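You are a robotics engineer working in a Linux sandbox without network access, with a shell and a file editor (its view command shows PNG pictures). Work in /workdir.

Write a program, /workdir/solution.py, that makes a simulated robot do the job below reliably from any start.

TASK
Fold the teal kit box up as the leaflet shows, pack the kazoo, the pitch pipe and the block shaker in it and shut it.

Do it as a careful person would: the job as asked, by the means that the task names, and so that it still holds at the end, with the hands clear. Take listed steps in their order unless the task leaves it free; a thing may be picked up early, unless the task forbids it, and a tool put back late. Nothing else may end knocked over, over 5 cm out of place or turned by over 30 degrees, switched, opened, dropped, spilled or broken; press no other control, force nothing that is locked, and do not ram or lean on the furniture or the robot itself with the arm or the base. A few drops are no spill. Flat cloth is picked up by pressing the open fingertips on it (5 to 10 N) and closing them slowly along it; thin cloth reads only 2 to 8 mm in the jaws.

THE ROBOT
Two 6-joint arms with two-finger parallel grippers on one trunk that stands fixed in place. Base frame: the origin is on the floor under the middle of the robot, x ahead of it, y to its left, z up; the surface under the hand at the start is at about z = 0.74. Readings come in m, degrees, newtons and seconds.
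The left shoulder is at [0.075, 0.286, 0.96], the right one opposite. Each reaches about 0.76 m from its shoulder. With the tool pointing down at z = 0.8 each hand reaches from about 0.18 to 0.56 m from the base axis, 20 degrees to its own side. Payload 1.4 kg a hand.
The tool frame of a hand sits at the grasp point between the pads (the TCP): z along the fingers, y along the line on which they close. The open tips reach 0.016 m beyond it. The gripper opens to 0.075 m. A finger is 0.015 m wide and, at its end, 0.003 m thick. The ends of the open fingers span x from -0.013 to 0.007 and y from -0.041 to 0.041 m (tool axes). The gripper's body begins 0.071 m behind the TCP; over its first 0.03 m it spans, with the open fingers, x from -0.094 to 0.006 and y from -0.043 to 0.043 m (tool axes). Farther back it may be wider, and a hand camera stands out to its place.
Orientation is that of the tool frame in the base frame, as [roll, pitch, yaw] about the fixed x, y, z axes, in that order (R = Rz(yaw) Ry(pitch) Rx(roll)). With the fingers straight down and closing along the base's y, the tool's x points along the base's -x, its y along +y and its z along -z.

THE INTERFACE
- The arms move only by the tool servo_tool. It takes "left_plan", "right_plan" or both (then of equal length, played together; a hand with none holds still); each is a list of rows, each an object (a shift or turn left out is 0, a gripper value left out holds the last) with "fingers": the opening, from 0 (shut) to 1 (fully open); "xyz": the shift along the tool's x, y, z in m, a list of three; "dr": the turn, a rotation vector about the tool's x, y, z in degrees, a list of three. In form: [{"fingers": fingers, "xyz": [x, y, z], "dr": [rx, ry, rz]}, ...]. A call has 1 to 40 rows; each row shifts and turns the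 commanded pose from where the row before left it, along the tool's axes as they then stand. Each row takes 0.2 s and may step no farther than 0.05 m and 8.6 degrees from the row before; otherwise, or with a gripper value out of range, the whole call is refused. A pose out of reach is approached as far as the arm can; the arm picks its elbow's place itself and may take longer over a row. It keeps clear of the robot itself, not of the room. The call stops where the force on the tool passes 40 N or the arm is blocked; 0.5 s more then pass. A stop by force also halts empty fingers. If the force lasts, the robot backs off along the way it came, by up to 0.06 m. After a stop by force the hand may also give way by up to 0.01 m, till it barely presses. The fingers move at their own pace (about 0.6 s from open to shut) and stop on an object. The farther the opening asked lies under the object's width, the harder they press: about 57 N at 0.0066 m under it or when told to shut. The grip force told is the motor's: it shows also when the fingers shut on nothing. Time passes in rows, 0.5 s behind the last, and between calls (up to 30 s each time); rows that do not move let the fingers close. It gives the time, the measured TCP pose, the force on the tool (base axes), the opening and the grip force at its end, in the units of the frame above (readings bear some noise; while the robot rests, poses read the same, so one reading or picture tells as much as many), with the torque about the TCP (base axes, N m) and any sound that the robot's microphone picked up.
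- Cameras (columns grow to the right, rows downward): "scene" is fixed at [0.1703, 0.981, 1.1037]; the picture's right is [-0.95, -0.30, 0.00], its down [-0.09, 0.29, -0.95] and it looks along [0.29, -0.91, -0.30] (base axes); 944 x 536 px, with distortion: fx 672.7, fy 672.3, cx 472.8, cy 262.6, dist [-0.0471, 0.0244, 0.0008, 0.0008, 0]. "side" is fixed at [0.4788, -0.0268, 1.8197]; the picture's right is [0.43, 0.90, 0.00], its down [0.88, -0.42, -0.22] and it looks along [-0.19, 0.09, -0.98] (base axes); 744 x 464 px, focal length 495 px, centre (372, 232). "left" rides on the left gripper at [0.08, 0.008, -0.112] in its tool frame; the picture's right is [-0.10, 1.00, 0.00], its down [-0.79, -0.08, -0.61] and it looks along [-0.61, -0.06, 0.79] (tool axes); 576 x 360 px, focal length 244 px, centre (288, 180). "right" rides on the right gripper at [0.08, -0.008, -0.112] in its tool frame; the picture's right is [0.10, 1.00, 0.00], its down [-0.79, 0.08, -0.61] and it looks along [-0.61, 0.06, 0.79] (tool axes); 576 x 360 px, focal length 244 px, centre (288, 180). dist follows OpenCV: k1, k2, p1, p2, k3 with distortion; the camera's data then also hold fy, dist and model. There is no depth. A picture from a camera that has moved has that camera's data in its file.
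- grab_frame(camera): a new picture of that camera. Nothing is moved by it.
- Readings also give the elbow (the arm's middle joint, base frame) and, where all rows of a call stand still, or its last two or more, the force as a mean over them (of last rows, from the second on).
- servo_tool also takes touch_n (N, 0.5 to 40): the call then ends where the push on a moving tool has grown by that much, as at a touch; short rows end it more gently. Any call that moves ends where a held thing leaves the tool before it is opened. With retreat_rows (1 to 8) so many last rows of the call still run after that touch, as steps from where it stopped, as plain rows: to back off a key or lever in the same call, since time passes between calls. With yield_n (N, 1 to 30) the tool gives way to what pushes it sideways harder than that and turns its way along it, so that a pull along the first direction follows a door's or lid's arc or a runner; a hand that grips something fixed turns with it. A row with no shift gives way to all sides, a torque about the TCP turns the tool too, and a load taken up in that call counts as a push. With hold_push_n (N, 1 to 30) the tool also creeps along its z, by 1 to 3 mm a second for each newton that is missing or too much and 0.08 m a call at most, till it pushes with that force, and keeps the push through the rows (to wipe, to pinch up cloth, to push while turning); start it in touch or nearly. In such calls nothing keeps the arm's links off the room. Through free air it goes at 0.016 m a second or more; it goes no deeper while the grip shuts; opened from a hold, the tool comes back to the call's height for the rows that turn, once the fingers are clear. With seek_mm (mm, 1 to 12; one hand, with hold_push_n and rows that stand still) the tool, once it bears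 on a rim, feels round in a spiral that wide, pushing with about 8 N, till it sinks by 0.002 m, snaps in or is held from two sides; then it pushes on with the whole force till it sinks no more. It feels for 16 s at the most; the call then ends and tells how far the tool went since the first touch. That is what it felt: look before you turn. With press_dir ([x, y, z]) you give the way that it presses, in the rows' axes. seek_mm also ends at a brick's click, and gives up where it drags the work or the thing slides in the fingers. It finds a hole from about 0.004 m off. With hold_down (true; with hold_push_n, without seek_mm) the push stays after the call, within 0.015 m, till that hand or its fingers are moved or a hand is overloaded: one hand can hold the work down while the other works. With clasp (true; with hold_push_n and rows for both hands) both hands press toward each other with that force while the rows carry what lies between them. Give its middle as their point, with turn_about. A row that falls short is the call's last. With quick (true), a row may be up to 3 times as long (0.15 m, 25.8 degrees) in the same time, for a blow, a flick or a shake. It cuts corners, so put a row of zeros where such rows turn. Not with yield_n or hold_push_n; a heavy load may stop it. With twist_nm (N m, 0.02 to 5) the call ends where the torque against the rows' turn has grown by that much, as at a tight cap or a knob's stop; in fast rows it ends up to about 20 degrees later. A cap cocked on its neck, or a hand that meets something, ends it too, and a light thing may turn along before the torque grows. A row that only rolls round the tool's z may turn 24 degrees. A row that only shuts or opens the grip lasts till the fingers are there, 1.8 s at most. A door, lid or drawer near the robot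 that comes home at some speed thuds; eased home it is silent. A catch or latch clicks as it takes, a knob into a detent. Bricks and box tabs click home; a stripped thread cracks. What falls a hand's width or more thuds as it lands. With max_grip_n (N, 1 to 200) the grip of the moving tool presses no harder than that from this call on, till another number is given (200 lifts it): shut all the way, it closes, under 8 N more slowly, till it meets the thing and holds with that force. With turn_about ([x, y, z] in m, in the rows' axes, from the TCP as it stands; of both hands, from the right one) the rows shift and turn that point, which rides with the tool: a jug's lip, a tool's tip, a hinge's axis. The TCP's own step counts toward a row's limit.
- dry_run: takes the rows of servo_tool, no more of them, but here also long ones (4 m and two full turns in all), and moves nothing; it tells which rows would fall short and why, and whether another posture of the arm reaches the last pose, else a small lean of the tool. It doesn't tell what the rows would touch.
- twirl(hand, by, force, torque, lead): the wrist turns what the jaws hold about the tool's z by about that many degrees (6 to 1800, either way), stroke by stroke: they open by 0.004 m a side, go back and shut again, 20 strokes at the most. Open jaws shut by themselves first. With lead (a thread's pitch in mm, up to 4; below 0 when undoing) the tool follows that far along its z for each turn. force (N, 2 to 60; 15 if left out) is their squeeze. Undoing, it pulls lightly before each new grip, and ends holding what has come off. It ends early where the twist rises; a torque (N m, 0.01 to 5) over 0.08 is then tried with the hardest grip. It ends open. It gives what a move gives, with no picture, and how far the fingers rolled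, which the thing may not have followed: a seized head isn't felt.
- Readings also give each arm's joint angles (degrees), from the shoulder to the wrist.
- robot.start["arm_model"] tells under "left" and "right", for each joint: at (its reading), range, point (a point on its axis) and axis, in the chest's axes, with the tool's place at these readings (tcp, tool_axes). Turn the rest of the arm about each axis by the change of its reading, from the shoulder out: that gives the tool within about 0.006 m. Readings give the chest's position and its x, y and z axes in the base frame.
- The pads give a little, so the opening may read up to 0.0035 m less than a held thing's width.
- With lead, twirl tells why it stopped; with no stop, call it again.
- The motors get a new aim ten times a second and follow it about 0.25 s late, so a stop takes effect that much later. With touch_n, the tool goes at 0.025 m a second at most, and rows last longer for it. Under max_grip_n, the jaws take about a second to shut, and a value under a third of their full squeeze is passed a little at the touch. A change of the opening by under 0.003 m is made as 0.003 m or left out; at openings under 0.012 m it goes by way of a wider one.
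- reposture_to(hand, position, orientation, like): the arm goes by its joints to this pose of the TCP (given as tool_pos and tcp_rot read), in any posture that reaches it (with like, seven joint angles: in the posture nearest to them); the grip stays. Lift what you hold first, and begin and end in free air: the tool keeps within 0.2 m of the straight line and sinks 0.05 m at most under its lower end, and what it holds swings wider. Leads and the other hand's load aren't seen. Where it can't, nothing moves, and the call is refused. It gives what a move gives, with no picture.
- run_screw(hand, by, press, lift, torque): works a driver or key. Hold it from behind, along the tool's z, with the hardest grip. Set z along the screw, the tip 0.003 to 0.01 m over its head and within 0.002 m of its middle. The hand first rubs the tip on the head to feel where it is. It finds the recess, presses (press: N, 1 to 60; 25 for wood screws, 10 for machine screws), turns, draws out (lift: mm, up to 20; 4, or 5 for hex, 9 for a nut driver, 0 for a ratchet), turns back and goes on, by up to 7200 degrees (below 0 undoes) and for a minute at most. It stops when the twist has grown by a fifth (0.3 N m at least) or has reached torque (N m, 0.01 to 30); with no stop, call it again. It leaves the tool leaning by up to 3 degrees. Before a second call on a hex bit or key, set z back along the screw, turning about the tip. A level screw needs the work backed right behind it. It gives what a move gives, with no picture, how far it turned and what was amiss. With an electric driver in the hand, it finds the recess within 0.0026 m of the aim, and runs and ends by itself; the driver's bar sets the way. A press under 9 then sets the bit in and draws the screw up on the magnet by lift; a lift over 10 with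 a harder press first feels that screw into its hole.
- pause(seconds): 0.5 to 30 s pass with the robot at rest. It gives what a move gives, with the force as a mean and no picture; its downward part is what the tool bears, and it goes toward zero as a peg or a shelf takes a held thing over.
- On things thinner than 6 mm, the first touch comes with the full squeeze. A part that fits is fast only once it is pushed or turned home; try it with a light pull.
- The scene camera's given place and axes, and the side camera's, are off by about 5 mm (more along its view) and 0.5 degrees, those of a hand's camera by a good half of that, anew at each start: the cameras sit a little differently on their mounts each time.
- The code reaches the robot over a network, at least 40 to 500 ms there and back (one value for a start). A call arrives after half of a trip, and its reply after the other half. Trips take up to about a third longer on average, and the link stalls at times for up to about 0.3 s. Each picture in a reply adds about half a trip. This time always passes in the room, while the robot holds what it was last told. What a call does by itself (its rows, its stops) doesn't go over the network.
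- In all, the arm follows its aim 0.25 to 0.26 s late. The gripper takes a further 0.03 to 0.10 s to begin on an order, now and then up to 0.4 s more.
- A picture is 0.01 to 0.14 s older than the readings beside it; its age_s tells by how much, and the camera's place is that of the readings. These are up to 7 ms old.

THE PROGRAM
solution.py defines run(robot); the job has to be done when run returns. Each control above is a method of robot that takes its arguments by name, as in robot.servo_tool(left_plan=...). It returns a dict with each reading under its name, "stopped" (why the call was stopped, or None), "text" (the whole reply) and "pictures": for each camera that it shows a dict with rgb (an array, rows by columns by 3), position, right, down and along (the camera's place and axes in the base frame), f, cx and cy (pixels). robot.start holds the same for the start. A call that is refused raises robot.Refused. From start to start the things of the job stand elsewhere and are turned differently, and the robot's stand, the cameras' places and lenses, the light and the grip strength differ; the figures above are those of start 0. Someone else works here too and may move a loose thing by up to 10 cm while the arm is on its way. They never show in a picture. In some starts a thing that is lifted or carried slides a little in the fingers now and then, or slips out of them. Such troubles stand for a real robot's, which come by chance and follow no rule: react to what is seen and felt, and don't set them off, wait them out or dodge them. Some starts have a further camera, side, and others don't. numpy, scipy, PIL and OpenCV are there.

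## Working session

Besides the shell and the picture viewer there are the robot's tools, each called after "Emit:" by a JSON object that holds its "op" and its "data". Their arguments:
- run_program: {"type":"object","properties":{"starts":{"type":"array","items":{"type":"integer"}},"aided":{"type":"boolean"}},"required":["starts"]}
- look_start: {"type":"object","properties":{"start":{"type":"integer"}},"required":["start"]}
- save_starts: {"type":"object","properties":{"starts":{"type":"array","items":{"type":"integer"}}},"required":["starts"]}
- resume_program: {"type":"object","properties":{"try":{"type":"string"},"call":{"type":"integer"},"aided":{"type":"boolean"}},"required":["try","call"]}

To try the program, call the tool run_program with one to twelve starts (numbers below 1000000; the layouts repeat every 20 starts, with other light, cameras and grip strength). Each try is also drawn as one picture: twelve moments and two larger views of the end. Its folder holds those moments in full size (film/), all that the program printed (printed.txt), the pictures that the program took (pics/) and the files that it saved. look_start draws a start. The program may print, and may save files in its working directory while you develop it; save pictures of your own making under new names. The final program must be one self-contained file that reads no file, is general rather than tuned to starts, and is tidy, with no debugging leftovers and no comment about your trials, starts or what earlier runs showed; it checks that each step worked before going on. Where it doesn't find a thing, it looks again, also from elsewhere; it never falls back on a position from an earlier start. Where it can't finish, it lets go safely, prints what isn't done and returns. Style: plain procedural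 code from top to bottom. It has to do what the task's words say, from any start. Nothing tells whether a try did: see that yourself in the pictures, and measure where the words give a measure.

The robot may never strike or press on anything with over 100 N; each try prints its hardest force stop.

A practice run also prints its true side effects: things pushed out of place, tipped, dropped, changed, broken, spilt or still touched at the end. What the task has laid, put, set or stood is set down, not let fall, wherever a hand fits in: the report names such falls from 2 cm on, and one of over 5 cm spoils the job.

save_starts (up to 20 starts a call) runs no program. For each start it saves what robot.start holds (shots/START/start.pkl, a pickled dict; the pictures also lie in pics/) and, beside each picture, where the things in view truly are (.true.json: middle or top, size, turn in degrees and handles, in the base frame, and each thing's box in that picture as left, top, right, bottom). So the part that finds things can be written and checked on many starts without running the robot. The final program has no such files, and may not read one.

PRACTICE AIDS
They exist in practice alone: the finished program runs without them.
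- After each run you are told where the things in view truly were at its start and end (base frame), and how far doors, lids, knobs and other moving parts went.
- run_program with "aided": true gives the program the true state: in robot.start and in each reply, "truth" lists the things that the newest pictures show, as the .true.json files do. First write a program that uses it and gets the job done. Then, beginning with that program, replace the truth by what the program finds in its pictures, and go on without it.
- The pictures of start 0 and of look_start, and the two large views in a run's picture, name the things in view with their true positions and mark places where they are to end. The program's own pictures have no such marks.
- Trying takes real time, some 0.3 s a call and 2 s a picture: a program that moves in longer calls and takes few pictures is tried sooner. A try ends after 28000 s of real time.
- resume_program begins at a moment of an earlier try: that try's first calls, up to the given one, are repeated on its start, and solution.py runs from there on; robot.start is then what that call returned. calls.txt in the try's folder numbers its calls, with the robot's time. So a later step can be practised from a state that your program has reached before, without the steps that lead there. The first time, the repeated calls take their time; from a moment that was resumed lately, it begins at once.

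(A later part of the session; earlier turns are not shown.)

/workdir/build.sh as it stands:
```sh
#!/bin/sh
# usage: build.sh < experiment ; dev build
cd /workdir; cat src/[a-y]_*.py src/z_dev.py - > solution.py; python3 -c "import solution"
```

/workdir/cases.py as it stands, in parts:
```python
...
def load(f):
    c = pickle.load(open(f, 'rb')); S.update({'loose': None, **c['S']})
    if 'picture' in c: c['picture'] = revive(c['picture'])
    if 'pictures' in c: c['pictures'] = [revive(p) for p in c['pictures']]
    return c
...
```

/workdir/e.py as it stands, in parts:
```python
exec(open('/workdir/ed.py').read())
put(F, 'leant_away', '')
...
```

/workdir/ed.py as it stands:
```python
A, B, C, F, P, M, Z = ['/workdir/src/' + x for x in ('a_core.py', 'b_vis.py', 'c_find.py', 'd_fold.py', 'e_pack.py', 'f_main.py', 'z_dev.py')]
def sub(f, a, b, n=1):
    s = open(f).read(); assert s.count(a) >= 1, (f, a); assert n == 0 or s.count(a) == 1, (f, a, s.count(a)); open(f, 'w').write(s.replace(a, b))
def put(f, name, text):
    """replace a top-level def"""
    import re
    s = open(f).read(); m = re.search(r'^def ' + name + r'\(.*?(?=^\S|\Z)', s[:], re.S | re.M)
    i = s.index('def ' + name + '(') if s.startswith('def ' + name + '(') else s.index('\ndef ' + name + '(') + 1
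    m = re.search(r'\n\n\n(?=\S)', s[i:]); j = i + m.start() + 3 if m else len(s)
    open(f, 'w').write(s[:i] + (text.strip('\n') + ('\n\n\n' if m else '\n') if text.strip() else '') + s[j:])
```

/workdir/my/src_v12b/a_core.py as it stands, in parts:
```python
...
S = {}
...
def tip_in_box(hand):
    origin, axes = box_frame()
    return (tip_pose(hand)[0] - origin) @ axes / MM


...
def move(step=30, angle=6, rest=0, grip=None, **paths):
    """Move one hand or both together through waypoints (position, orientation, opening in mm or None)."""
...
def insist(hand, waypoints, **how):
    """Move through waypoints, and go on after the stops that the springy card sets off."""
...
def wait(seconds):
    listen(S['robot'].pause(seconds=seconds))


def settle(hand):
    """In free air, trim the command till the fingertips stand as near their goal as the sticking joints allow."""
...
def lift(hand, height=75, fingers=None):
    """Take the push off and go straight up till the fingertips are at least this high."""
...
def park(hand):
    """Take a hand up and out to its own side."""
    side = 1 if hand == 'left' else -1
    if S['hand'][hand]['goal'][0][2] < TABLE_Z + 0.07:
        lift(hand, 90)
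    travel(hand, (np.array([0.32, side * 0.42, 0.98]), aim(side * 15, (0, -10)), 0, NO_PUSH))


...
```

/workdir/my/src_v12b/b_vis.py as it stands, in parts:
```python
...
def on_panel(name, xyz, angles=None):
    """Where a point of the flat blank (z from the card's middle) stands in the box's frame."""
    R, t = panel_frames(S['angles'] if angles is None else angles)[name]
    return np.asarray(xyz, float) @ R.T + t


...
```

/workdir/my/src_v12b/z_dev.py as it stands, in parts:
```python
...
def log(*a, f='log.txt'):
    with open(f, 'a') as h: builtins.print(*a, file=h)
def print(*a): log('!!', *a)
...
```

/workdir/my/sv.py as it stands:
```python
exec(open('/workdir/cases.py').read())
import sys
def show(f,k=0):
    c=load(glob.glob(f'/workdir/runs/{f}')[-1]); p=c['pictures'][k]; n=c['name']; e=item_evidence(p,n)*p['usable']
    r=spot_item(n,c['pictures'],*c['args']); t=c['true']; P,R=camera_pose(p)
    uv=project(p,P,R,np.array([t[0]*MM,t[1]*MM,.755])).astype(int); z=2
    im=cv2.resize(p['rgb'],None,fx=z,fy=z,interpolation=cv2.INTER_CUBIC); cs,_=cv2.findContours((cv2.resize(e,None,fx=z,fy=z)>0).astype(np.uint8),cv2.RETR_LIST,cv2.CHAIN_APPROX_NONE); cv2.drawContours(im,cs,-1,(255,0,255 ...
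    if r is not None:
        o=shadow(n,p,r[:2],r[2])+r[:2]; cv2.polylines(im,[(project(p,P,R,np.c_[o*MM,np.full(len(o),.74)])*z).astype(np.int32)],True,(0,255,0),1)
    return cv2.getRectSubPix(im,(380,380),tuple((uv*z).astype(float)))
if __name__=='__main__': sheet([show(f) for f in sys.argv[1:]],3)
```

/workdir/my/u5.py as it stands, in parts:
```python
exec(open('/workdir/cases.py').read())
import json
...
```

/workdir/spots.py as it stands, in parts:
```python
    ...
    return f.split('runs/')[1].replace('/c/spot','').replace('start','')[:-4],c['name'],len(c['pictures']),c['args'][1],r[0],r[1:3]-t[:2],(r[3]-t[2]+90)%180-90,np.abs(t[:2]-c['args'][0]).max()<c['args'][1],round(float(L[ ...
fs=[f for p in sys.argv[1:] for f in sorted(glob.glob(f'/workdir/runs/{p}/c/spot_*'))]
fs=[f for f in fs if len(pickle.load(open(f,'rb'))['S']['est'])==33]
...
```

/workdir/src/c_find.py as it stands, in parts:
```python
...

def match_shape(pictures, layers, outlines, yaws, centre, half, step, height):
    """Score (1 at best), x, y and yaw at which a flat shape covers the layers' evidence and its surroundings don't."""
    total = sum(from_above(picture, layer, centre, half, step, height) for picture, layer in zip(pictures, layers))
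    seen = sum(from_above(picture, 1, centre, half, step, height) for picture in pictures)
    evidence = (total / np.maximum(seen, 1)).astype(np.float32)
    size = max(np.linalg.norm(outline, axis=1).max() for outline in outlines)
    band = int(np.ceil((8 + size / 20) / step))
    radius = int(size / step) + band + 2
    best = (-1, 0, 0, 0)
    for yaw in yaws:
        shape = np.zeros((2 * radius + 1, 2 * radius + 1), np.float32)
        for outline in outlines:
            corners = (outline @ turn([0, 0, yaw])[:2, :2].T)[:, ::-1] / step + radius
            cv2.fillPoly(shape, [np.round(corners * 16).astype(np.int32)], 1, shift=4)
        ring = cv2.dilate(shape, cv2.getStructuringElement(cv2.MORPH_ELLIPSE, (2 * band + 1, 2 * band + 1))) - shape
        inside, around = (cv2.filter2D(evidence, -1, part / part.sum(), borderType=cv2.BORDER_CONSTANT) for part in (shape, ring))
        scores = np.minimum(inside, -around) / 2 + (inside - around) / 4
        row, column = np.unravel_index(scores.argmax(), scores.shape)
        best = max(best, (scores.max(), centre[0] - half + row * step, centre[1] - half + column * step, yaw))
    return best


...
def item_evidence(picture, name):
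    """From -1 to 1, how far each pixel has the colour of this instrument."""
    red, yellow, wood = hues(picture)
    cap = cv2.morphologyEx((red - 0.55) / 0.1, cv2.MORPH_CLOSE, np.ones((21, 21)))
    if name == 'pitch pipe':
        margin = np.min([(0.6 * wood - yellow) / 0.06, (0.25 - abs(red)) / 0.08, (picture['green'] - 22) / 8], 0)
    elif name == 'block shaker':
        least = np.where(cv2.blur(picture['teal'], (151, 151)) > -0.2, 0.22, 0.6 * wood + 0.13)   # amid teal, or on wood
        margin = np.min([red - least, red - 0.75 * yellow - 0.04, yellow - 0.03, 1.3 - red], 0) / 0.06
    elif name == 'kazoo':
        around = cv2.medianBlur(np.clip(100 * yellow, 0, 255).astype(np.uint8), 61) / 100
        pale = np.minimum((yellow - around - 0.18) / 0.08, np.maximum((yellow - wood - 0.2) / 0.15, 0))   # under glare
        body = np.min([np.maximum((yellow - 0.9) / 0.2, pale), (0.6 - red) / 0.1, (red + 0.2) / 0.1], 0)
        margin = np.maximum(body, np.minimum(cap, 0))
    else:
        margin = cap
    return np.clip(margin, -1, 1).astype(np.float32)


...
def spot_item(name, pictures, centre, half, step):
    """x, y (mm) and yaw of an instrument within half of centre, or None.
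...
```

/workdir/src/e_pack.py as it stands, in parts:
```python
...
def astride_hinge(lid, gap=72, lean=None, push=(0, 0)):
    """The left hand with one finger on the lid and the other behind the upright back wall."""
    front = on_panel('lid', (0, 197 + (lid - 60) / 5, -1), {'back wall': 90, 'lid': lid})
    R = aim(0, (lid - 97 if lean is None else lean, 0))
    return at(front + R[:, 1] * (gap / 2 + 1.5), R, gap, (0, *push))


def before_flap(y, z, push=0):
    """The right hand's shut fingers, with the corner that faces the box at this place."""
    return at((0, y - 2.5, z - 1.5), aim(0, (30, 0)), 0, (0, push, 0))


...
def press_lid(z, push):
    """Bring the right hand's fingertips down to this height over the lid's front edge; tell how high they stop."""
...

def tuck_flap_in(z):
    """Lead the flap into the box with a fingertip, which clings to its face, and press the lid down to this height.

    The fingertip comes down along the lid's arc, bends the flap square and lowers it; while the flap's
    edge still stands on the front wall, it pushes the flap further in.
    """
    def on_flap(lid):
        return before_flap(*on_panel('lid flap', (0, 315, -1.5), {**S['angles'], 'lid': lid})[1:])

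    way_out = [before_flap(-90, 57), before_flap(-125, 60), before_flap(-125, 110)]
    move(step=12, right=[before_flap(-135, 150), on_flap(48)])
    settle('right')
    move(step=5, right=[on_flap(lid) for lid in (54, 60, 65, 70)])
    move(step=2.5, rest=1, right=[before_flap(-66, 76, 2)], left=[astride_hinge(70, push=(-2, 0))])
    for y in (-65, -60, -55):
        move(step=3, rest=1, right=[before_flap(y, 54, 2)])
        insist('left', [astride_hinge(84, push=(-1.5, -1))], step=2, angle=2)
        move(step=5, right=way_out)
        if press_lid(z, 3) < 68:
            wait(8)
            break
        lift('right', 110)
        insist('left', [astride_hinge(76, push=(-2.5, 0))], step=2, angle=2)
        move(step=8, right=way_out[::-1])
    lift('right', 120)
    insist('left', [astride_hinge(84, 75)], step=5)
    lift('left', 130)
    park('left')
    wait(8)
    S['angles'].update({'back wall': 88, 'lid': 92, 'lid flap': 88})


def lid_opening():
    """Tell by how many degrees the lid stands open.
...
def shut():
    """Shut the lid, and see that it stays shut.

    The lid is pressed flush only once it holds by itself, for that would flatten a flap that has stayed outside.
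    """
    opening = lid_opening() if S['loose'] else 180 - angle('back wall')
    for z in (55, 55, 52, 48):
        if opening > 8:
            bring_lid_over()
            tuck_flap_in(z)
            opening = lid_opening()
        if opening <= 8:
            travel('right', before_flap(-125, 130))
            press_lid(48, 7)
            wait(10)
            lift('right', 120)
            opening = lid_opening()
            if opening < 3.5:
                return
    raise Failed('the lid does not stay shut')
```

```bash
cd /workdir && cat > my/u7.py <<'E'
import glob,re,sys,numpy as np
for f in sorted(x for p in sys.argv[1:] for x in glob.glob(f'/workdir/runs/{p}/trace.txt')):
    A={}; row=[]
    for l in open(f):
        P=l.split('|')
        if len(P)<3: continue
        A.update({k:int(v) for k,v in re.findall(r'([A-Za-z]+)(-?\d+)',P[1])})
        w=P[0].split()[2] if len(P[0].split())>2 else ''
        if 'tuck_flap_in' not in w and not (row and 'press_lid' in w):
            if row and 'lid_opening' in w: print(f[14:17],f.split('start')[1][:2].strip('/'),' | '.join(row),'=> LF',A['LF']); row=[]
            continue
        m=re.search(r'r\[(.*?)\] g\S+ F\[(.*?)\]',l)
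        if not m: continue
        t=np.array(m[1].split(),float); Fo=np.array(m[2].split(),float); by=float(P[2].replace('[',' ').split()[2])
        if t[2]>130: by0=by; continue
        if t[2]<85 and 'press_lid' not in w: row.append(f"y{t[1]:.0f} z{t[2]:.0f} F{Fo[1]:.0f},{Fo[2]:.0f} b{by-by0:.0f} L{A['L']} LF{A['LF']}")
        elif t[1]<-120: row.append(f"out{A['LF']}")
E
python3 my/u7.py '099*' '101*' '104*'
```

```text
(no output)
```

```bash
cd /workdir && sed -i "s/if row and 'lid_opening' in w/if row and 'look' in w/" my/u7.py && python3 my/u7.py '099*' '101*' '104*'
```

```text
099 1 y-71 z76 F-5,2 b8 L79 LF80 | y-69 z54 F-3,2 b9 L81 LF96 | out93 => LF 89
099 11 y-71 z76 F-5,2 b3 L76 LF88 | y-70 z54 F-4,2 b4 L83 LF98 | out90 => LF 88
099 13 y-70 z77 F-5,1 b6 L78 LF82 | y-71 z53 F-4,2 b7 L84 LF91 | out91 => LF 88
099 14 y-70 z77 F-5,1 b3 L77 LF88 | y-70 z55 F-4,2 b3 L83 LF96 | out90 => LF 89
099 15 y-72 z76 F-5,0 b3 L78 LF87 | y-71 z54 F-4,2 b3 L84 LF96 | out90 => LF 88
099 24 y-72 z75 F-5,3 b6 L80 LF78 | y-70 z53 F-3,2 b8 L82 LF93 | out90 => LF 87
099 26 y-70 z78 F-4,2 b2 L76 LF90 | y-70 z55 F-4,2 b3 L83 LF99 | out90 => LF 88
099 29 y-70 z77 F-5,2 b6 L77 LF85 | y-70 z55 F-3,2 b6 L84 LF94 | out90 => LF 88
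099 3 y-72 z76 F-5,1 b6 L78 LF79 | y-72 z54 F-4,3 b7 L83 LF91 | out90 => LF 88
099 39 y-69 z78 F-4,1 b3 L76 LF89 | y-69 z55 F-4,1 b4 L83 LF98 | out90 => LF 88
099 7 y-69 z76 F-4,1 b3 L75 LF94 | y-69 z54 F-3,2 b4 L82 LF101 | out90 => LF 88
101 20 y-70 z78 F-6,1 b3 L77 LF88 | y-70 z56 F-3,2 b4 L84 LF98 | out90 => LF 88
101 22 y-72 z75 F-5,1 b3 L80 LF80 | y-71 z53 F-3,2 b6 L82 LF94 | out92 => LF 89
101 25 y-71 z78 F-5,2 b5 L80 LF82 | y-71 z54 F-4,2 b7 L84 LF94 | out90 => LF 88
101 28 y-71 z76 F-5,1 b4 L78 LF86 | y-72 z52 F-3,2 b5 L85 LF93 | out90 => LF 88
101 30 y-72 z79 F-4,1 b3 L76 LF81 | y-72 z54 F-3,1 b4 L83 LF91 | out91 => LF 88
101 32 y-70 z76 F-5,2 b3 L79 LF84 | y-72 z52 F-4,2 b4 L84 LF92 | out91 => LF 88
101 36 y-69 z78 F-3,1 b5 L78 LF85 | y-70 z55 F-3,2 b7 L83 LF91 | out91 => LF 89
101 38 y-69 z78 F-3,1 b4 L76 LF87 | y-69 z55 F-4,2 b5 L82 LF94 | out93 => LF 89
101 41 y-72 z75 F-5,2 b9 L81 LF71 | y-72 z68 F-7,10 b10 L82 LF71 | out54 => LF 47
101 41 y-72 z76 F-5,2 b4 L82 LF69 | y-73 z57 F-4,4 b5 L89 LF39 | out42 => LF 47
101 41 y-73 z77 F-4,1 b2 L78 LF87 | y-73 z52 F-5,1 b3 L85 LF95 | out90 => LF 87
101 43 y-72 z77 F-4,1 b5 L79 LF83 | y-72 z53 F-4,2 b6 L85 LF94 | out90 => LF 88
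101 55 y-71 z77 F-5,2 b4 L78 LF84 | y-72 z54 F-3,1 b5 L83 LF93 | out90 => LF 88
104 60 y-70 z77 F-4,2 b3 L77 LF89 | y-70 z55 F-3,1 b4 L84 LF97 | out90 => LF 88
104 63 y-71 z76 F-6,1 b5 L79 LF84 | y-72 z53 F-4,2 b6 L85 LF93 | out90 => LF 88
104 64 y-70 z78 F-4,3 b7 L78 LF77 | y-71 z53 F-3,1 b8 L82 LF90 | out90 => LF 88
104 66 y-72 z75 F-5,3 b5 L79 LF84 | y-70 z53 F-3,2 b7 L83 LF94 | out91 => LF 88
104 67 y-72 z77 F-4,2 b7 L79 LF81 | y-70 z53 F-3,3 b8 L83 LF95 | out90 => LF 88
104 69 y-71 z76 F-4,2 b7 L79 LF82 | y-71 z53 F-3,2 b8 L84 LF92 | out91 => LF 88
104 71 y-72 z76 F-5,2 b7 L79 LF73 | y-71 z68 F-8,10 b8 L81 LF79 | out50 => LF 44
104 71 y-72 z76 F-5,2 b2 L77 LF84 | y-70 z71 F-7,8 b3 L82 LF76 | out50 => LF 43
104 71 y-70 z76 F-5,2 b5 L81 LF66 | y-72 z56 F-5,4 b6 L89 LF41 | out38 => LF 42
104 71 y-73 z75 F-6,1 b5 L79 LF78 | y-72 z70 F-7,8 b5 L81 LF79 | out50 => LF 43
104 71 y-71 z77 F-5,1 b4 L76 LF84 | y-71 z52 F-3,2 b4 L84 LF92 | out90 => LF 87
104 73 y-71 z78 F-4,2 b3 L78 LF84 | y-72 z54 F-4,2 b4 L84 LF92 | out90 => LF 88
104 74 y-71 z74 F-5,1 b2 L77 LF90 | y-71 z53 F-3,3 b3 L83 LF97 | out90 => LF 88
104 77 y-70 z76 F-4,1 b0 L72 LF95 | y-67 z56 F-3,2 b0 L76 LF104 | out58 => LF 51
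104 77 y-71 z76 F-4,2 b1 L77 LF91 | y-71 z55 F-4,2 b2 L83 LF98 | out90 => LF 88
104 79 y-70 z75 F-4,2 b4 L77 LF84 | y-69 z53 F-4,2 b5 L83 LF93 | out90 => LF 88
```

```bash
cd /workdir && sed -n 1,50p src/b_vis.py | cut -c1-200; cat > my/u8.py <<'E'
import glob,re,sys,numpy as np
rows=[]
for f in sorted(x for p in sys.argv[1:] for x in glob.glob(f'/workdir/runs/{p}/trace.txt')):
    fits={}
    for l in open(f.replace('trace','log')):
        m=re.match(r'\s+(\d+) fit r ok.* box \[(.*?)\] err \[(.*?)\]',l)
        if m: fits[int(m[1])]=(float(m[2].split()[1]),float(m[3].split()[1]))
    A={}; st=0
    for l in open(f):
        P=l.split('|')
        if len(P)<3: continue
        A.update({k:int(v) for k,v in re.findall(r'([A-Za-z]+)(-?\d+)',P[1])})
        w=P[0].split()[2] if len(P[0].split())>2 else ''
        if 'tuck_flap_in' not in w: continue
        m=re.search(r'r\[(.*?)\] g\S+ F\[(.*?)\]',l)
        if not m: continue
        t=np.array(m[1].split(),float); by=float(P[2].replace('[',' ').split()[2]); n=int(P[0].split()[0])
        if t[2]>130: by0=by; A0=dict(A); st=1; est,err=fits[max(k for k in fits if k<n)]; continue
        if st==1 and t[2]<85:
            st=0; rows.append([err,by0-(est-err),A0['BW'],A0['L'],A0['LF'],by-by0,A['L'],A['LF']]); print(f[14:17],f.split('start')[1][:2].strip('/'),rows[-1],end=' ; ')
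R=np.array(rows); np.set_printoptions(precision=2,suppress=True); print('\nerr shift BW0 L0 LF0 b L LF\n',R.mean(0),R.std(0))
for k in (6,7):
    X=np.c_[R[:,:5]-R[:,:5].mean(0),np.ones(len(R))]; c=np.linalg.lstsq(X,R[:,k],rcond=None)[0]; print(c,(R[:,k]-X@c).std())
E
python3 my/u8.py '099*' '101*' '104*'
```

```text
# ---------------------------------------------------------------- the box's shape

def both_halves(half):
    return half + [(-x, y) for x, y in half[::-1]]


def mirrored(outline):
    return [(-x, y) for x, y in outline[::-1]]


CARD = 3.0
SIDE = [(81.5, -83.2), (126.6, -83.2), (126.6, 83.2), (81.5, 83.2)]
FRONT_EAR = [(84.5, -83.2), (84.5, -140.8), (114.5, -140.8), (125.6, -121), (125.6, -83.2)]
BACK_EAR = [(84.5, 83.2), (125.6, 83.2), (125.6, 114), (114.5, 134), (84.5, 134)]
WING = [(77, 136.5), (86, 139.5), (96, 147.5), (105, 160), (113.5, 178), (113.5, 274), (77, 288)]
# Each panel of the flat blank, in mm: the panel that it hangs on, a point and the axis of its crease, its outline.
PANELS = {
    'floor': (None, (0, 0), (0, 0), both_halves([(81.5, -86.5), (81.5, 86.5)])),
    'near side': ('floor', (-81.5, 0), (0, 1), mirrored(SIDE)),
    'far side': ('floor', (81.5, 0), (0, -1), SIDE),
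    'near front ear': ('near side', (0, -83.2), (-1, 0), mirrored(FRONT_EAR)),
    'far front ear': ('far side', (0, -83.2), (-1, 0), FRONT_EAR),
    'near back ear': ('near side', (0, 83.2), (1, 0), mirrored(BACK_EAR)),
    'far back ear': ('far side', (0, 83.2), (1, 0), BACK_EAR),
    'front wall': ('floor', (0, -86.5), (-1, 0), both_halves([(83, -131.7), (83, -86.5)])),
    'wall top': ('front wall', (0, -131.7), (-1, 0), both_halves([(79, -138.4), (79, -131.7)])),
    'inner wall': ('wall top', (0, -138.4), (-1, 0), both_halves(
        [(27.5, -180.8), (29.5, -183.4), (60.5, -183.4), (62.5, -180.8), (76.5, -180.8), (79, -138.4)])),
    'back wall': ('floor', (0, 86.5), (1, 0), both_halves([(81.5, 86.5), (81.5, 131.6)])),
    'lid': ('back wall', (0, 131.6), (1, 0), both_halves([(77, 131.6), (77, 295.2)])),
    'near wing': ('lid', (-77, 0), (0, 1), mirrored(WING)),
    'far wing': ('lid', (77, 0), (0, -1), WING),
    'lid flap': ('lid', (0, 295.2), (1, 0), both_halves([(72.5, 295.2), (60, 331.2)])),
}


def panel_frames(angles):
    """For each panel the rotation and shift that take it from the flat blank to its folded place."""
    frames = {}
    for name, (parent, point, axis, _) in PANELS.items():
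        R0, t0 = frames.get(parent, (np.eye(3), np.array([0, 0, CARD / 2])))
        R, p = turn(np.array([*axis, 0]) * angles.get(name, 0)), np.array([*point, 0])
        frames[name] = R0 @ R, R0 @ (p - R @ p) + t0
    return frames


def on_panel(name, xyz, angles=None):
    """Where a point of the flat blank (z from the card's middle) stands in the box's frame."""
099 1 [5.0, -2.0, 91, 61, 53, 8.0, 79, 80] ; 099 11 [3.0, -1.0, 91, 61, 52, 3.0, 76, 88] ; 099 13 [4.0, -1.0, 91, 62, 53, 6.0, 78, 82] ; 099 14 [2.0, -1.0, 91, 64, 53, 3.0, 77, 88] ; 099 15 [3.0, 0.0, 91, 61, 53, 3.0, 78, 87] ; 099 24 [3.0, -2.0, 91, 60, 51, 6.0, 80, 78] ; 099 26 [2.0, -1.0, 91, 63, 54, 2.0, 76, 90] ; 099 29 [1.0, -3.0, 91, 60, 53, 6.0, 77, 85] ; 099 3 [2.0, -3.0, 91, 60, 52, 6.0, 78, 79] ; 099 39 [4.0, -1.0, 91, 59, 54, 3.0, 76, 89] ; 099 7 [3.0, 0.0, 86, 68, 54, 3.0, 75, 94] ; 101 20 [3.0, -1.0, 91, 62, 52, 3.0, 77, 88] ; 101 22 [5.0, -1.0, 91, 61, 52, 3.0, 80, 80] ; 101 25 [5.0, -2.0, 91, 61, 54, 5.0, 80, 82] ; 101 28 [2.0, -1.0, 91, 62, 52, 4.0, 78, 86] ; 101 30 [2.0, 0.0, 91, 62, 52, 3.0, 76, 81] ; 101 32 [2.0, 0.0, 91, 62, 53, 3.0, 79, 84] ; 101 36 [3.0, 0.0, 91, 61, 53, 5.0, 78, 85] ; 101 38 [1.0, -1.0, 91, 63, 52, 4.0, 76, 87] ; 101 41 [4.0, -3.0, 91, 59, 54, 9.0, 81, 71] ; 101 41 [1.0, -2.0, 85, 69, 47, 4.0, 82, 69] ; 101 41 [2.0, -2.0, 84, 69, 47, 2.0, 78, 87] ; 101 43 [3.0, -2.0, 91, 60, 54, 5.0, 79, 83] ; 101 55 [2.0, -2.0, 91, 60, 50, 4.0, 78, 84] ; 104 60 [2.0, -2.0, 91, 62, 54, 3.0, 77, 89] ; 104 63 [2.0, -1.0, 91, 61, 54, 5.0, 79, 84] ; 104 64 [3.0, -1.0, 91, 60, 51, 7.0, 78, 77] ; 104 66 [2.0, -3.0, 91, 61, 55, 5.0, 79, 84] ; 104 67 [4.0, -2.0, 91, 62, 54, 7.0, 79, 81] ; 104 69 [2.0, -2.0, 91, 60, 50, 7.0, 79, 82] ; 104 71 [4.0, -2.0, 91, 59, 50, 7.0, 79, 73] ; 104 71 [2.0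, 0.0, 86, 70, 44, 2.0, 77, 84] ; 104 71 [2.0, -2.0, 85, 70, 43, 5.0, 81, 66] ; 104 71 [3.0, -3.0, 84, 70, 42, 5.0, 79, 78] ; 104 71 [3.0, -2.0, 84, 71, 43, 4.0, 76, 84] ; 104 73 [3.0, -1.0, 91, 62, 52, 3.0, 78, 84] ; 104 74 [3.0, -1.0, 91, 63, 52, 2.0, 77, 90] ; 104 77 [-1.0, 0.0, 91, 62, 52, 0.0, 72, 95] ; 104 77 [-1.0, -2.0, 86, 70, 51, 1.0, 77, 91] ; 104 79 [3.0, -1.0, 91, 62, 53, 4.0, 77, 84] ; 
err shift BW0 L0 LF0 b L LF
 [ 2.58 -1.43 89.8  62.88 51.35  4.25 77.9  83.33] [1.3  0.92 2.43 3.57 3.27 1.93 1.81 6.13]
[ 0.52 -0.83 -0.07 -0.06 -0.09 77.9 ] 1.4145628903839698
[-1.19  2.07  0.25  0.8   1.21 83.32] 4.413585873901103
```

```bash
cd /workdir && grep -n "FLAP_REST" src/*.py | head -3; python3 - <<'E'
exec(open('/workdir/ed.py').read())
put(P,'tuck_flap_in','''def tuck_flap_in(z):
    """Lead the flap into the box with a fingertip, which clings to its face, and press the lid down to this height.

    The fingertip comes down along the lid's arc, bends the flap square and lowers it; while the flap's
    edge lands on the front wall, it bends the flap further. How far in it gets tells whether another go
    should meet the flap nearer to its crease or to its edge.
    """
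    def on_flap(lid):
        return before_flap(*on_panel('lid flap', (0, S['on flap'], -1.5), {**S['angles'], 'lid': lid})[1:])

    move(step=12, right=[before_flap(-135, 150), on_flap(48)])
    settle('right')
    move(step=5, right=[on_flap(lid) for lid in (54, 60, 65, 70)])
    for y, push in ((-66, 2), (-62, 3), (-58, 4)):
        move(step=2.5, rest=1, right=[before_flap(y, 76, push)], left=[astride_hinge(70, push=(-push, 0))])
        move(step=3, rest=1, right=[before_flap(y + 1, 54, push)])
        if tip_in_box('right')[2] < 62:
            break
    S['on flap'] = np.clip(S['on flap'] + (-4 if tip_in_box('right')[1] > y - 3 else 5), 310, 324)
    insist('left', [astride_hinge(84, push=(-1.5, -1))], step=2, angle=2)
    move(step=5, right=[before_flap(-90, 57), before_flap(-125, 60), before_flap(-125, 110)])
    press_lid(z, 3)
    wait(8)
    lift('right', 110)
    move(step=12, right=[before_flap(-135, 150)])
    insist('left', [astride_hinge(84, 75)], step=5)
    lift('left', 130)
    park('left')
    wait(8)
    S['angles'].update({'back wall': 88, 'lid': 92, 'lid flap': 88})
''')
sub(P,"    opening = lid_opening() if S['loose']","    S.setdefault('on flap', 315)\n    opening = lid_opening() if S['loose']")
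E
echo 'def exp(robot): go(robot, 12, 12, same_start(104, 11))' | ./build.sh; grep "resume 11" runs/101_start41/log.txt runs/104_start77/log.txt; (python3 spots.py '098*' '099*' '101*' '104*' > my/spots_new.txt 2>&1 &)
```

```text
src/d_fold.py:6:FLAP_REST = 53       # degrees at which the lid's flap is left, so that it will press on the front wall
src/d_fold.py:403:            S['angles']['lid flap'] = FLAP_REST
src/d_fold.py:416:        move(step=8, left=[pose(wall, pull=1) for wall in (80, 70, 60, 50)] + [pose(45, flap=FLAP_REST + 3)]
runs/101_start41/log.txt:   resume 11 at 692
runs/104_start77/log.txt:   resume 11 at 648
```

Emit:
{"op": "resume_program", "data": {"try": "104_start71", "call": 682, "aided": true}}

```text
start 71: the program ran to its end; ended at 1968 s after 59 calls; force stops 0; side effects: none; picture: runs/105_start71/film.png
truly, at the start (base frame, m): teal kit box middle [0.321, 0.02, 0.741], turned -15.0 degrees; kazoo middle [0.266, -0.29, 0.753], turned -101.0 degrees; teal kit box inside top [0.322, 0.021, 0.743], turned -15.0 degrees; pitch pipe middle [0.479, -0.306, 0.749], turned 161.0 degrees; block shaker middle [0.452, -0.212, 0.755], turned -53.0 degrees; teal kit box left side middle [0.22, 0.046, 0.741], turned to 0.0 degrees (shut 90.0, open 0.0); teal kit box front wall middle [0.294, -0.086, 0.741], turned to -0.0 degrees (shut 90.0, open 0.0); teal kit box left front ear middle [0.193, -0.062, 0.741], turned to -0.0 degrees (shut 90.0, open 0.0); teal kit box wall top middle [0.287, -0.111, 0.741], turned to -0.0 degrees (shut 90.0, open 0.0); teal kit box inner wall middle [0.281, -0.136, 0.741], turned to 0.0 degrees (shut 90.0, open 0.0); teal kit box right side middle [0.422, -0.006, 0.741], turned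 to 0.0 degrees (shut 90.0, open 0.0); teal kit box back wall middle [0.349, 0.126, 0.741], turned to -0.0 degrees (shut 90.0, open 0.0); teal kit box right front ear middle [0.394, -0.115, 0.741], turned to -0.0 degrees (shut 90.0, open 0.0); teal kit box left back ear middle [0.248, 0.151, 0.741], turned to 0.0 degrees (shut 90.0, open 0.0); teal kit box right back ear middle [0.449, 0.099, 0.741], turned to 0.0 degrees (shut 90.0, open 0.0); teal kit box lid middle [0.375, 0.226, 0.741], turned to 0.0 degrees (shut 90.0, open 0.0)
truly, at the end (base frame, m): teal kit box middle [0.376, 0.047, 0.741], turned -3.0 degrees; kazoo middle [0.336, 0.044, 0.756], turned 87.0 degrees; block shaker middle [0.401, 0.079, 0.758], turned 86.0 degrees; yellow patch lead middle [0.345, -0.557, 0.743]; blue patch lead middle [0.266, -0.557, 0.743]; red patch lead middle [0.425, -0.557, 0.743]; yellow patch lead middle [0.505, -0.556, 0.743]; yellow patch plug middle [0.325, -0.662, 0.747], turned 171.0 degrees; blue patch plug middle [0.285, -0.662, 0.747], turned 12.0 degrees; yellow patch plug middle [0.365, -0.662, 0.747], turned 14.0 degrees; blue patch plug middle [0.245, -0.662, 0.747], turned 111.0 degrees; red patch plug middle [0.405, -0.662, 0.747], turned 128.0 degrees; teal kit box left back ear middle [0.325, 0.134, 0.764], turned to 89.3 degrees (shut 90.0, open 0.0); red patch plug middle [0.445, -0.662, 0.747], turned 130.0 degrees; teal kit box back wall middle [0.381, 0.135, 0.764], turned to 87.1 degrees (shut 90.0, open 0.0); yellow patch plug middle [0.485, -0.662, 0.747], turned 171.0 degrees
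truly, parts that move: teal kit box left side turns from 90 (shut) to 0 (open) degrees: 0 at the start, 0 to 134.1 on the way, 89.1 at the end; teal kit box front wall turns from 90 (shut) to 0 (open) degrees: -0 at the start, -0.1 to 90.8 on the way, 89.4 at the end; teal kit box left front ear turns from 90 (shut) to 0 (open) degrees: -0 at the start, -0.1 to 139.1 on the way, 89.6 at the end; teal kit box wall top turns from 90 (shut) to 0 (open) degrees: -0 at the start, -1.8 to 80.9 on the way, 80.9 at the end; teal kit box inner wall turns from 90 (shut) to 0 (open) degrees: 0 at the start, 0 to 124.1 on the way, 98.4 at the end; teal kit box right side turns from 90 (shut) to 0 (open) degrees: 0 at the start, 0 to 126 on the way, 89.5 at the end; teal kit box back wall turns from 90 (shut) to 0 (open) degrees: -0 at the start, -0.1 to 90.6 on the way, 87.1 at the end; teal kit box right front ear turns from 90 (shut) to 0 (open) degrees: -0 at the start, -0 to 140.2 on the way, 89.6 at the end
```

```bash
cd /workdir && python3 my/u7.py '105*'; cut -c1-200 runs/105*/log.txt;  grep -E "tuck_flap|press_lid" runs/105*/trace.txt | cut -c1-200 | head -30; cut -c1-420 my/spots_new.txt
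```

```text
105 71 y-72 z78 F-4,1 b6 L78 LF76 | y-71 z69 F-7,10 b7 L81 LF79 | y-69 z75 F-6,0 b8 L80 LF79 | y-68 z53 F-3,1 b9 L83 LF95 | out90 => LF 88
  685 fit l ok 118/165 d[0. 3. 0.]  box [376.  45.  -3.] err [0. 2. 1.]
  688 fit r ok 109/158 d[ 3. -4.  1.]  box [376.  47.  -4.] err [ 0.  4. -0.]
  723 fit r ok 93/149 d[-4. -4.  0.]  box [377.  51.  -3.] err [ 1.  4. -0.]
  726 fit l ok 219/227 d[0. 4. 0.] L90/91(n74) box [375.  47.  -4.] err [-1.  0. -1.]
  727 LID open 2 true 1.7 LF88
  736 fit r ok 88/137 d[-3. -2.  0.]  box [379.  49.  -4.] err [ 3.  2. -1.]
  739 fit l ok 221/230 d[7. 3. 1.] L90/92(n74) box [375.  47.  -4.] err [-1. -0. -1.]
  740 LID open 2 true 0.7 LF87
[740 1968s real 210] == 12 shut | nS89 FW89 nFE90 WT81 IW98 fS90 BW87 fFE90 nBE89 fBE89 L92 nW91 fW89 LF87 | box [376.  47.  -3.]
   resume 12 at 741
!! The box is folded, packed and shut.
701 1835s tuck_flap_in:1613<shut:1663 |  | B [376.  41.  -4.] | r[ -2.8 -58.1 152.9] g0.0/46 F[-4. -3. -1.] 
702 1837s settle:325<tuck_flap_in:1614 |  | B [376.  41.  -4.] | r[ -0.5 -56.5 152.1] g0.0/46 F[-2. -1. -1.] 
703 1841s tuck_flap_in:1615<shut:1663 | L69 | B [376.  41.  -4.] | r[  0.8 -87.1  94.1] g0.0/46 F[-1. -1.  1.] 
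704 1844s tuck_flap_in:1617<shut:1663 | BW85 nBE89 fBE89 L78 LF76 | B [376.  47.  -4.] | l[-1.1 57.  53.8] g72.1/1 F[-0.  3. -1.] | r[ -0.8 -72.2  77.6] g0.0/46 F[-1. -4.  1.] 
705 1846s tuck_flap_in:1618<shut:1663 | L81 LF79 | B [376.  48.  -4.] | r[ -1.  -71.3  69.3] g0.0/46 F[-1. -7. 10.] 
706 1849s tuck_flap_in:1617<shut:1663 | L80 | B [376.  49.  -4.] | l[-1.1 58.1 53.5] g72.2/2 F[-1.  4. -1.] | r[ -0.8 -69.2  75.4] g0.0/46 F[-0. -6.  0.] 
707 1851s tuck_flap_in:1618<shut:1663 | L83 LF95 | B [376.  50.  -4.] | r[ -2.1 -67.7  53.2] g0.0/46 F[ 1. -3.  1.] 
708 1853s insist:278<tuck_flap_in:1622 | BW86 L84 nW92 | B [377.  51.  -4.] | l[-2.1 58.  48.3] g71.8/0 F[-3.  5.  4.] 
709 1859s tuck_flap_in:1623<shut:1663 | LF90 | B [376.  48.  -3.] | r[   1.  -128.   107.9] g0.0/46 F[-1.  0. -1.] 
710 1861s press_lid:1598<tuck_flap_in:1624 |  | B [376.  48.  -3.] | r[  0.6 -72.4 109.8] g14.0/0 F[-3. -3.  0.] 
711 1866s insist:278<press_lid:1599 | L88 LF89 | B [376.  48.  -4.] | r[ -0.2 -71.4  57.7] g14.0/0 F[ 0. -0.  2.] 
712 1867s insist:278<press_lid:1599 | BW87 L91 LF88 | B [376.  48.  -4.] | r[ -1.3 -73.1  49.7] g14.0/0 F[-1. -1.  1.] 
713 1876s tuck_flap_in:1625<shut:1663 |  | B [376.  48.  -4.] 
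716 1880s tuck_flap_in:1627<shut:1663 |  | B [376.  48.  -4.] | r[   1.8 -136.1  151.1] g0.0/46 F[ 4.  2. -0.] 
717 1881s insist:278<tuck_flap_in:1628 |  | B [376.  47.  -3.] | l[-1.1 55.5 44.8] g75.0/0 F[-1.  0.  1.] 
721 1897s tuck_flap_in:1631<shut:1663 |  | B [376.  47.  -3.] 
729 1925s press_lid:1598<shut:1667 |  | B [376.  47.  -3.] | r[ -1.4 -74.  108.8] g14.0/0 F[-4. -4. -1.] 
730 1930s insist:278<press_lid:1599 |  | B [376.  47.  -3.] | r[  0.4 -70.2  49.2] g14.0/0 F[-0.  0.  2.] 
731 1932s insist:278<press_lid:1599 | L92 LF87 | B [376.  47.  -3.] | r[  0.3 -70.9  46.1] g14.0/0 F[ 1. -2.  9.] 
pitch pipe 230 85 missed [('099_25_753_92', 150), ('104_64_022_8', 372), ('101_37_758_123', 150), ('099_25_675_84', 150), ('099_15_641_77', 150), ('099_25_819_96', 150)]
  low  [('099_1_593_68', 1, 150, 0.3, 0.31), ('099_25_977_110', 1, 150, 0.33, 0.33), ('099_25_1044_118', 1, 150, 0.34, 0.33), ('099_24_535_71', 3, 372, 0.35, 0.42), ('099_29_022_8', 2, 372, 0.42, 0.61)]
  fp   [('099_11_559_64', 1, 130, 0.5, 0.36), ('099_1_581_63', 1, 130, 0.48, 0.34), ('099_24_523_66', 1, 130, 0.47, 0.35), ('099_29_511_62', 1, 130, 0.47, 0.33)]
kazoo 210 68 missed [('101_43_028_9', 372), ('099_11_592_75', 150)]
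  low  [('099_39_585_80', 1, 150, 0.51, 0.51), ('101_22_024_9', 2, 372, 0.52, 0.41), ('101_25_029_9', 2, 372, 0.56, 0.46), ('099_25_031_12', 3, 372, 0.57, 0.48), ('099_25_034_15', 4, 372, 0.57, 0.48)]
  fp   [('101_43_028_9', 2, 372, 0.61, 0.47), ('101_32_549_65', 1, 130, 0.13, 0.12), ('104_77_579_73', 1, 130, 0.13, 0.13), ('101_30_609_75', 1, 130, 0.13, 0.13)]
  yaw close [3. 3. 4. 5. 7. 7.] far [3. 4. 5. 5. 6. 8.]
block shaker 164 118 missed [('099_7_030_13', 372), ('099_39_616_90', 150), ('099_39_609_88', 150)]
  low  [('099_7_028_10', 2, 372, 0.14, 0.15), ('104_67_614_92', 2, 372, 0.2, 0.26), ('104_67_641_101', 2, 372, 0.21, 0.29), ('104_67_587_83', 2, 372, 0.23, 0.32), ('099_13_541_79', 1, 150, 0.29, 0.46)]
  fp   [('104_61_577_66', 1, 130, 0.29, 0.34), ('104_61_595_71', 1, 130, 0.29, 0.34), ('104_61_631_81', 1, 130, 0.29, 0.33), ('104_61_613_76', 1, 130, 0.27, 0.31)]
  yaw close [6. 6. 7. 7. 7. 9.] far [ 6.  7.  7.  7. 13. 13.]
```

```bash
cd /workdir && cat > my/u9.py <<'E'
exec(open('/workdir/cases.py').read())
from multiprocessing import Pool
cv2.setNumThreads(1)
new=open('/workdir/src/c_find.py').read(); V=[open('/workdir/my/src_v12b/c_find.py').read(),new,new.replace('0.75 * yellow - 0.04, yellow - 0.03','0.75 * yellow - 0.07, yellow - 0.03')]
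def one(f):
    c=pickle.load(open(f,'rb'))
    if c['name']!='block shaker' or len(c['S']['est'])!=33: return
    c=load(f); out=[]
    for v in V:
        exec(v,globals()); m=match_shape; L=[]
        globals()['match_shape']=lambda *a:(L.append(m(*a)),L[-1])[1]
        g=spot_item(c['name'],c['pictures'],*(c['args'] if c['args'][1]<300 else ((510,-190),312,3))); r=max(L[1:]); t=c['true']
        out.append((g is not None,round(float(L[0][0]),2),round(float(r[0]),2),int(np.linalg.norm(np.subtract(r[1:3],t[:2]))),-1 if g is None else int(abs((g[2]-t[2]+90)%180-90))))
    return f.split('runs/')[1].replace('/c/spot','').replace('start','')[:-4],c['args'][1],out
R=[r for r in Pool(2).map(one,[f for p in ('098*','099*','101*','104*') for f in sorted(glob.glob(f'/workdir/runs/{p}/c/spot_*'))]) if r]
for k in range(3):
    tp=[r[2][k] for r in R if r[2][k][0] and r[2][k][3]<35]; print(k,'tp',len(tp),'fp',sum(r[2][k][0] and r[2][k][3]>=35 for r in R),np.mean(tp,0))
for r in R:
    if len({o[0] for o in r[2]})>1 or (r[2][1][0] and min(max(o[1:3]) for o in r[2])<0.55): print(*r)
E
time python3 my/u9.py
```

```text
0 tp 152 fp 0 [1.   0.59 0.77 6.93 2.11]
1 tp 160 fp 0 [1.   0.59 0.78 6.73 2.26]
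2 tp 160 fp 0 [1.   0.6  0.77 6.61 2.47]
099_11_028_10 372 [(True, 0.51, 0.5, 8, 2), (True, 0.51, 0.5, 8, 2), (True, 0.5, 0.48, 9, 2)]
099_13_541_79 150 [(True, 0.48, 0.31, 8, 3), (True, 0.46, 0.29, 8, 3), (True, 0.45, 0.28, 8, 3)]
099_25_029_10 372 [(True, 0.53, 0.43, 5, 2), (True, 0.52, 0.43, 5, 1), (True, 0.53, 0.42, 6, 2)]
099_25_031_13 372 [(True, 0.55, 0.52, 6, 4), (True, 0.54, 0.52, 7, 2), (True, 0.56, 0.51, 6, 4)]
099_39_614_89 372 [(True, 0.42, 0.45, 16, 6), (True, 0.57, 0.46, 4, 6), (True, 0.57, 0.44, 4, 6)]
099_39_616_90 150 [(True, 0.58, 0.35, 15, 3), (False, 0.3, 0.08, 117, -1), (False, 0.3, 0.08, 117, -1)]
101_22_024_10 372 [(True, 0.44, 0.23, 17, 11), (True, 0.56, 0.37, 9, 1), (True, 0.56, 0.37, 9, 1)]
101_25_029_10 372 [(True, 0.54, 0.44, 8, 4), (True, 0.54, 0.45, 7, 4), (True, 0.54, 0.43, 8, 4)]
101_32_025_10 372 [(True, 0.5, 0.32, 11, 6), (True, 0.51, 0.44, 11, 6), (True, 0.52, 0.43, 11, 6)]
104_67_028_10 372 [(False, 0.29, 0.3, 16, -1), (True, 0.45, 0.34, 9, 4), (True, 0.44, 0.33, 10, 4)]
104_67_589_84 372 [(False, 0.36, 0.42, 6, -1), (True, 0.46, 0.62, 7, 4), (True, 0.47, 0.65, 7, 4)]
104_67_591_85 372 [(False, 0.36, 0.4, 7, -1), (True, 0.46, 0.68, 6, 7), (True, 0.47, 0.72, 5, 10)]
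104_67_594_86 372 [(False, 0.35, 0.4, 7, -1), (True, 0.46, 0.68, 6, 7), (True, 0.47, 0.72, 5, 10)]
104_67_597_87 372 [(False, 0.31, 0.4, 5, -1), (True, 0.44, 0.7, 10, 5), (True, 0.44, 0.78, 9, 5)]
104_67_616_93 372 [(False, 0.34, 0.42, 5, -1), (True, 0.45, 0.61, 7, 4), (True, 0.46, 0.64, 6, 4)]
104_67_618_94 372 [(False, 0.36, 0.41, 5, -1), (True, 0.45, 0.68, 8, 13), (True, 0.46, 0.73, 6, 7)]
104_67_621_95 372 [(False, 0.35, 0.41, 5, -1), (True, 0.45, 0.68, 8, 13), (True, 0.46, 0.73, 6, 7)]
104_67_624_96 372 [(False, 0.32, 0.42, 25, -1), (True, 0.44, 0.72, 10, 2), (True, 0.44, 0.81, 10, 5)]
104_67_643_102 372 [(True, 0.36, 0.43, 5, 4), (True, 0.46, 0.62, 6, 4), (True, 0.46, 0.64, 6, 4)]
104_67_645_103 150 [(True, 0.4, 0.5, 6, 2), (True, 0.48, 0.86, 2, 4), (True, 0.51, 0.87, 2, 4)]
104_71_028_10 372 [(True, 0.46, 0.54, 10, 5), (True, 0.53, 0.55, 9, 2), (True, 0.53, 0.55, 9, 2)]
real	5m42.237s
user	11m10.200s
sys	0m3.097s
```

```bash
cd /workdir && echo 'def exp(robot): go(robot, 12, 12, same_start(101, 11))' | ./build.sh
```

```text
(no output)
```

Emit:
{"op": "resume_program", "data": {"try": "101_start41", "call": 692, "aided": true}}

```text
start 41: the program ran to its end; ended at 2121 s after 92 calls; force stops 0; side effects: none; picture: runs/106_start41/film.png
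truly, at the start (base frame, m): teal kit box middle [0.292, -0.078, 0.741], turned 6.0 degrees; kazoo middle [0.223, -0.314, 0.753], turned -73.0 degrees; teal kit box inside top [0.291, -0.076, 0.743], turned 6.0 degrees; pitch pipe middle [0.32, -0.317, 0.749], turned 89.0 degrees; block shaker middle [0.429, -0.406, 0.755], turned 8.0 degrees; teal kit box back wall middle [0.28, 0.031, 0.741], turned to -0.0 degrees (shut 90.0, open 0.0); teal kit box left side middle [0.188, -0.088, 0.741], turned to 0.0 degrees (shut 90.0, open 0.0); teal kit box left back ear middle [0.177, 0.02, 0.741], turned to 0.0 degrees (shut 90.0, open 0.0); teal kit box right side middle [0.395, -0.067, 0.741], turned to 0.0 degrees (shut 90.0, open 0.0); teal kit box right back ear middle [0.384, 0.041, 0.741], turned to 0.0 degrees (shut 90.0, open 0.0); teal kit box inner wall middle [0.308, -0.237, 0.741], turned to 0.0 degrees (shut 90.0, open 0.0); teal kit box front wall middle [0.303, -0.186, 0.741], turned to -0.0 degrees (shut 90.0, open 0.0); teal kit box wall top middle [0.306, -0.212, 0.741], turned to -0.0 degrees (shut 90.0, open 0.0); teal kit box lid middle [0.269, 0.135, 0.741], turned to 0.0 degrees (shut 90.0, open 0.0); teal kit box left front ear middle [0.2, -0.2, 0.741], turned to -0.0 degrees (shut 90.0, open 0.0); teal kit box left lid wing middle [0.175, 0.128, 0.741], turned to 0.0 degrees (shut 90.0, open 0.0)
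truly, at the end (base frame, m): teal kit box middle [0.373, 0.062, 0.741], turned -1.0 degrees; kazoo middle [0.336, 0.058, 0.756], turned 89.0 degrees; teal kit box inside top [0.373, 0.064, 0.743], turned -1.0 degrees; pitch pipe middle [0.397, 0.021, 0.752], turned -166.0 degrees; block shaker middle [0.4, 0.1, 0.758], turned 87.0 degrees; yellow patch lead middle [0.295, -0.607, 0.743]; red patch lead middle [0.375, -0.607, 0.743]; blue patch lead middle [0.215, -0.607, 0.743]; yellow patch lead middle [0.455, -0.607, 0.743]; teal kit box left back ear middle [0.318, 0.147, 0.764], turned to 89.4 degrees (shut 90.0, open 0.0); teal kit box back wall middle [0.375, 0.15, 0.764], turned to 87.1 degrees (shut 90.0, open 0.0); teal kit box right back ear middle [0.431, 0.144, 0.764], turned to 89.4 degrees (shut 90.0, open 0.0); yellow patch plug middle [0.315, -0.712, 0.747], turned 14.0 degrees; red patch plug middle [0.355, -0.712, 0.747], turned 128.0 degrees; yellow patch plug middle [0.275, -0.712, 0.747], turned 171.0 degrees; red patch plug middle [0.395, -0.712, 0.747], turned 130.0 degrees
truly, parts that move: teal kit box back wall turns from 90 (shut) to 0 (open) degrees: -0 at the start, -0.1 to 90.7 on the way, 87.1 at the end; teal kit box left side turns from 90 (shut) to 0 (open) degrees: 0 at the start, 0 to 131.5 on the way, 89.1 at the end; teal kit box left back ear turns from 90 (shut) to 0 (open) degrees: 0 at the start, -0.6 to 155.2 on the way, 89.4 at the end; teal kit box right side turns from 90 (shut) to 0 (open) degrees: 0 at the start, 0 to 126.1 on the way, 89.9 at the end; teal kit box right back ear turns from 90 (shut) to 0 (open) degrees: 0 at the start, 0 to 149.2 on the way, 89.4 at the end; teal kit box inner wall turns from 90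 (shut) to 0 (open) degrees: 0 at the start, 0 to 132.7 on the way, 98.6 at the end; teal kit box front wall turns from 90 (shut) to 0 (open) degrees: -0 at the start, -0.1 to 90.6 on the way, 89.4 at the end; teal kit box wall top turns from 90 (shut) to 0 (open) degrees: -0 at the start, -1.7 to 80.9 on the way, 80.3 at the end
```

```bash
cd /workdir && python3 my/u7.py '106*'; cut -c1-200 runs/106*/log.txt
```

```text
106 41 y-73 z75 F-4,2 b8 L80 LF74 | y-70 z69 F-7,10 b10 L81 LF79 | y-68 z77 F-5,-1 b11 L81 LF76 | y-65 z73 F-8,10 b13 L81 LF76 | y-65 z76 F-6,0 b13 L81 LF76 | y-64 z73 F-10,11 b14 L81 LF76 | out54 => LF 41
106 41 y-72 z76 F-5,1 b4 L78 LF87 | y-72 z52 F-4,1 b5 L85 LF95 | out90 => LF 88
  695 fit l ok 108/268 d[1. 4. 0.]  box [374.  47.  -2.] err [-0.  0.  0.]
  698 fit r ok 96/166 d[ 2. -5.  1.]  box [374.  51.  -2.] err [-0.  4. -0.]
  733 fit r ok 104/146 d[  0. -12.   0.]  box [374.  62.  -2.] err [ 0.  3. -1.]
  733 LID open 80 true 47.0 LF41
  735 fit r ok 92/115 d[-1.  1.  1.]  box [376.  61.  -2.] err [ 2.  2. -1.]
  766 fit r ok 108/152 d[ 1. -5.  0.]  box [373.  66.  -2.] err [-0.  4. -1.]
  769 fit l ok 218/226 d[1. 7. 0.] L90/92(n74) box [371.  61.  -2.] err [-2. -1. -1.]
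  770 LID open 2 true 1.3 LF88
  779 fit r ok 103/135 d[-3. -4.  0.]  box [375.  64.  -2.] err [ 2.  2. -1.]
  782 fit l ok 218/231 d[4. 5. 0.] L90/92(n73) box [371.  60.  -2.] err [-2. -2. -1.]
  783 LID open 2 true 0.6 LF87
[783 2120s real 306] == 12 shut | BW87 nS89 nBE89 fS90 fBE89 IW99 FW89 WT80 L92 nFE90 nW91 fFE90 fW93 LF87 | box [373.  62.  -1.]
   resume 12 at 784
!! The box is folded, packed and shut.
```

```bash
cd /workdir && python3 - <<'E'
exec(open('/workdir/ed.py').read())
sub(P,"""    for y, push in ((-66, 2), (-62, 3), (-58, 4)):
        move(step=2.5, rest=1, right=[before_flap(y, 76, push)]""","""    for y, height, push in ((-66, 76, 2), (-62, 69, 3), (-58, 67, 4)):
        move(step=2.5, rest=1, right=[before_flap(y, height, push)]""")
E
echo 'def exp(robot): go(robot, 12, 12, same_start(101 if "start41" in os.getcwd() else 104, 11))' | ./build.sh
python3 - <<'E'
exec(open('/workdir/cases.py').read())
for f in sorted(glob.glob('/workdir/runs/099_start39/c/spot_*')):
    c=load(f); p=c['pictures'][0]
    if c['name']!='block shaker': continue
    logs = np.log(cv2.GaussianBlur(p['rgb'].astype(np.float32), (0, 0), 0.8) + 8); red, yel = logs[..., 0] - logs[..., 1], logs[..., 1] - logs[..., 2]
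    w=(red > 0.03) & (red < 0.45) & (yel > 0.18) & (yel < 0.7); print(f[-12:],round(w.mean(),2),np.median((red-.75*yel)[w]).round(3),np.median(yel[w]).round(2),c['true'])
E
python3 my/sv.py '099_start39/c/spot_616_90*' '099_start39/c/spot_609_88*' '099_start13/c/spot_541_79*'
```

```text
t_022_10.pkl 0.42 0.017 0.27 [ 598. -159.   72.   15.    0.]
t_548_68.pkl 0.09 0.012 0.22 [ 598. -159.   72.   15.    0.]
t_566_74.pkl 0.1 0.016 0.23 [ 598. -159.   72.   15.    0.]
t_583_79.pkl 0.1 0.016 0.23 [ 598. -159.   72.   15.    0.]
t_607_87.pkl 0.1 0.016 0.23 [ 598. -159.   72.   15.    0.]
t_609_88.pkl 0.22 0.034 0.27 [ 598. -159.   72.   15.    0.]
t_614_89.pkl 0.42 0.023 0.27 [ 598. -159.   72.   15.    0.]
t_616_90.pkl 0.33 0.031 0.27 [ 598. -159.   72.   15.    0.]
t_634_95.pkl 0.1 0.016 0.23 [404.  96.  87.  35.  34.]
t_636_96.pkl 0.11 0.016 0.22 [404.  96.  87.  35.  34.]
_651_101.pkl 0.1 0.015 0.23 [405.  77.  87.  18.   0.]
```

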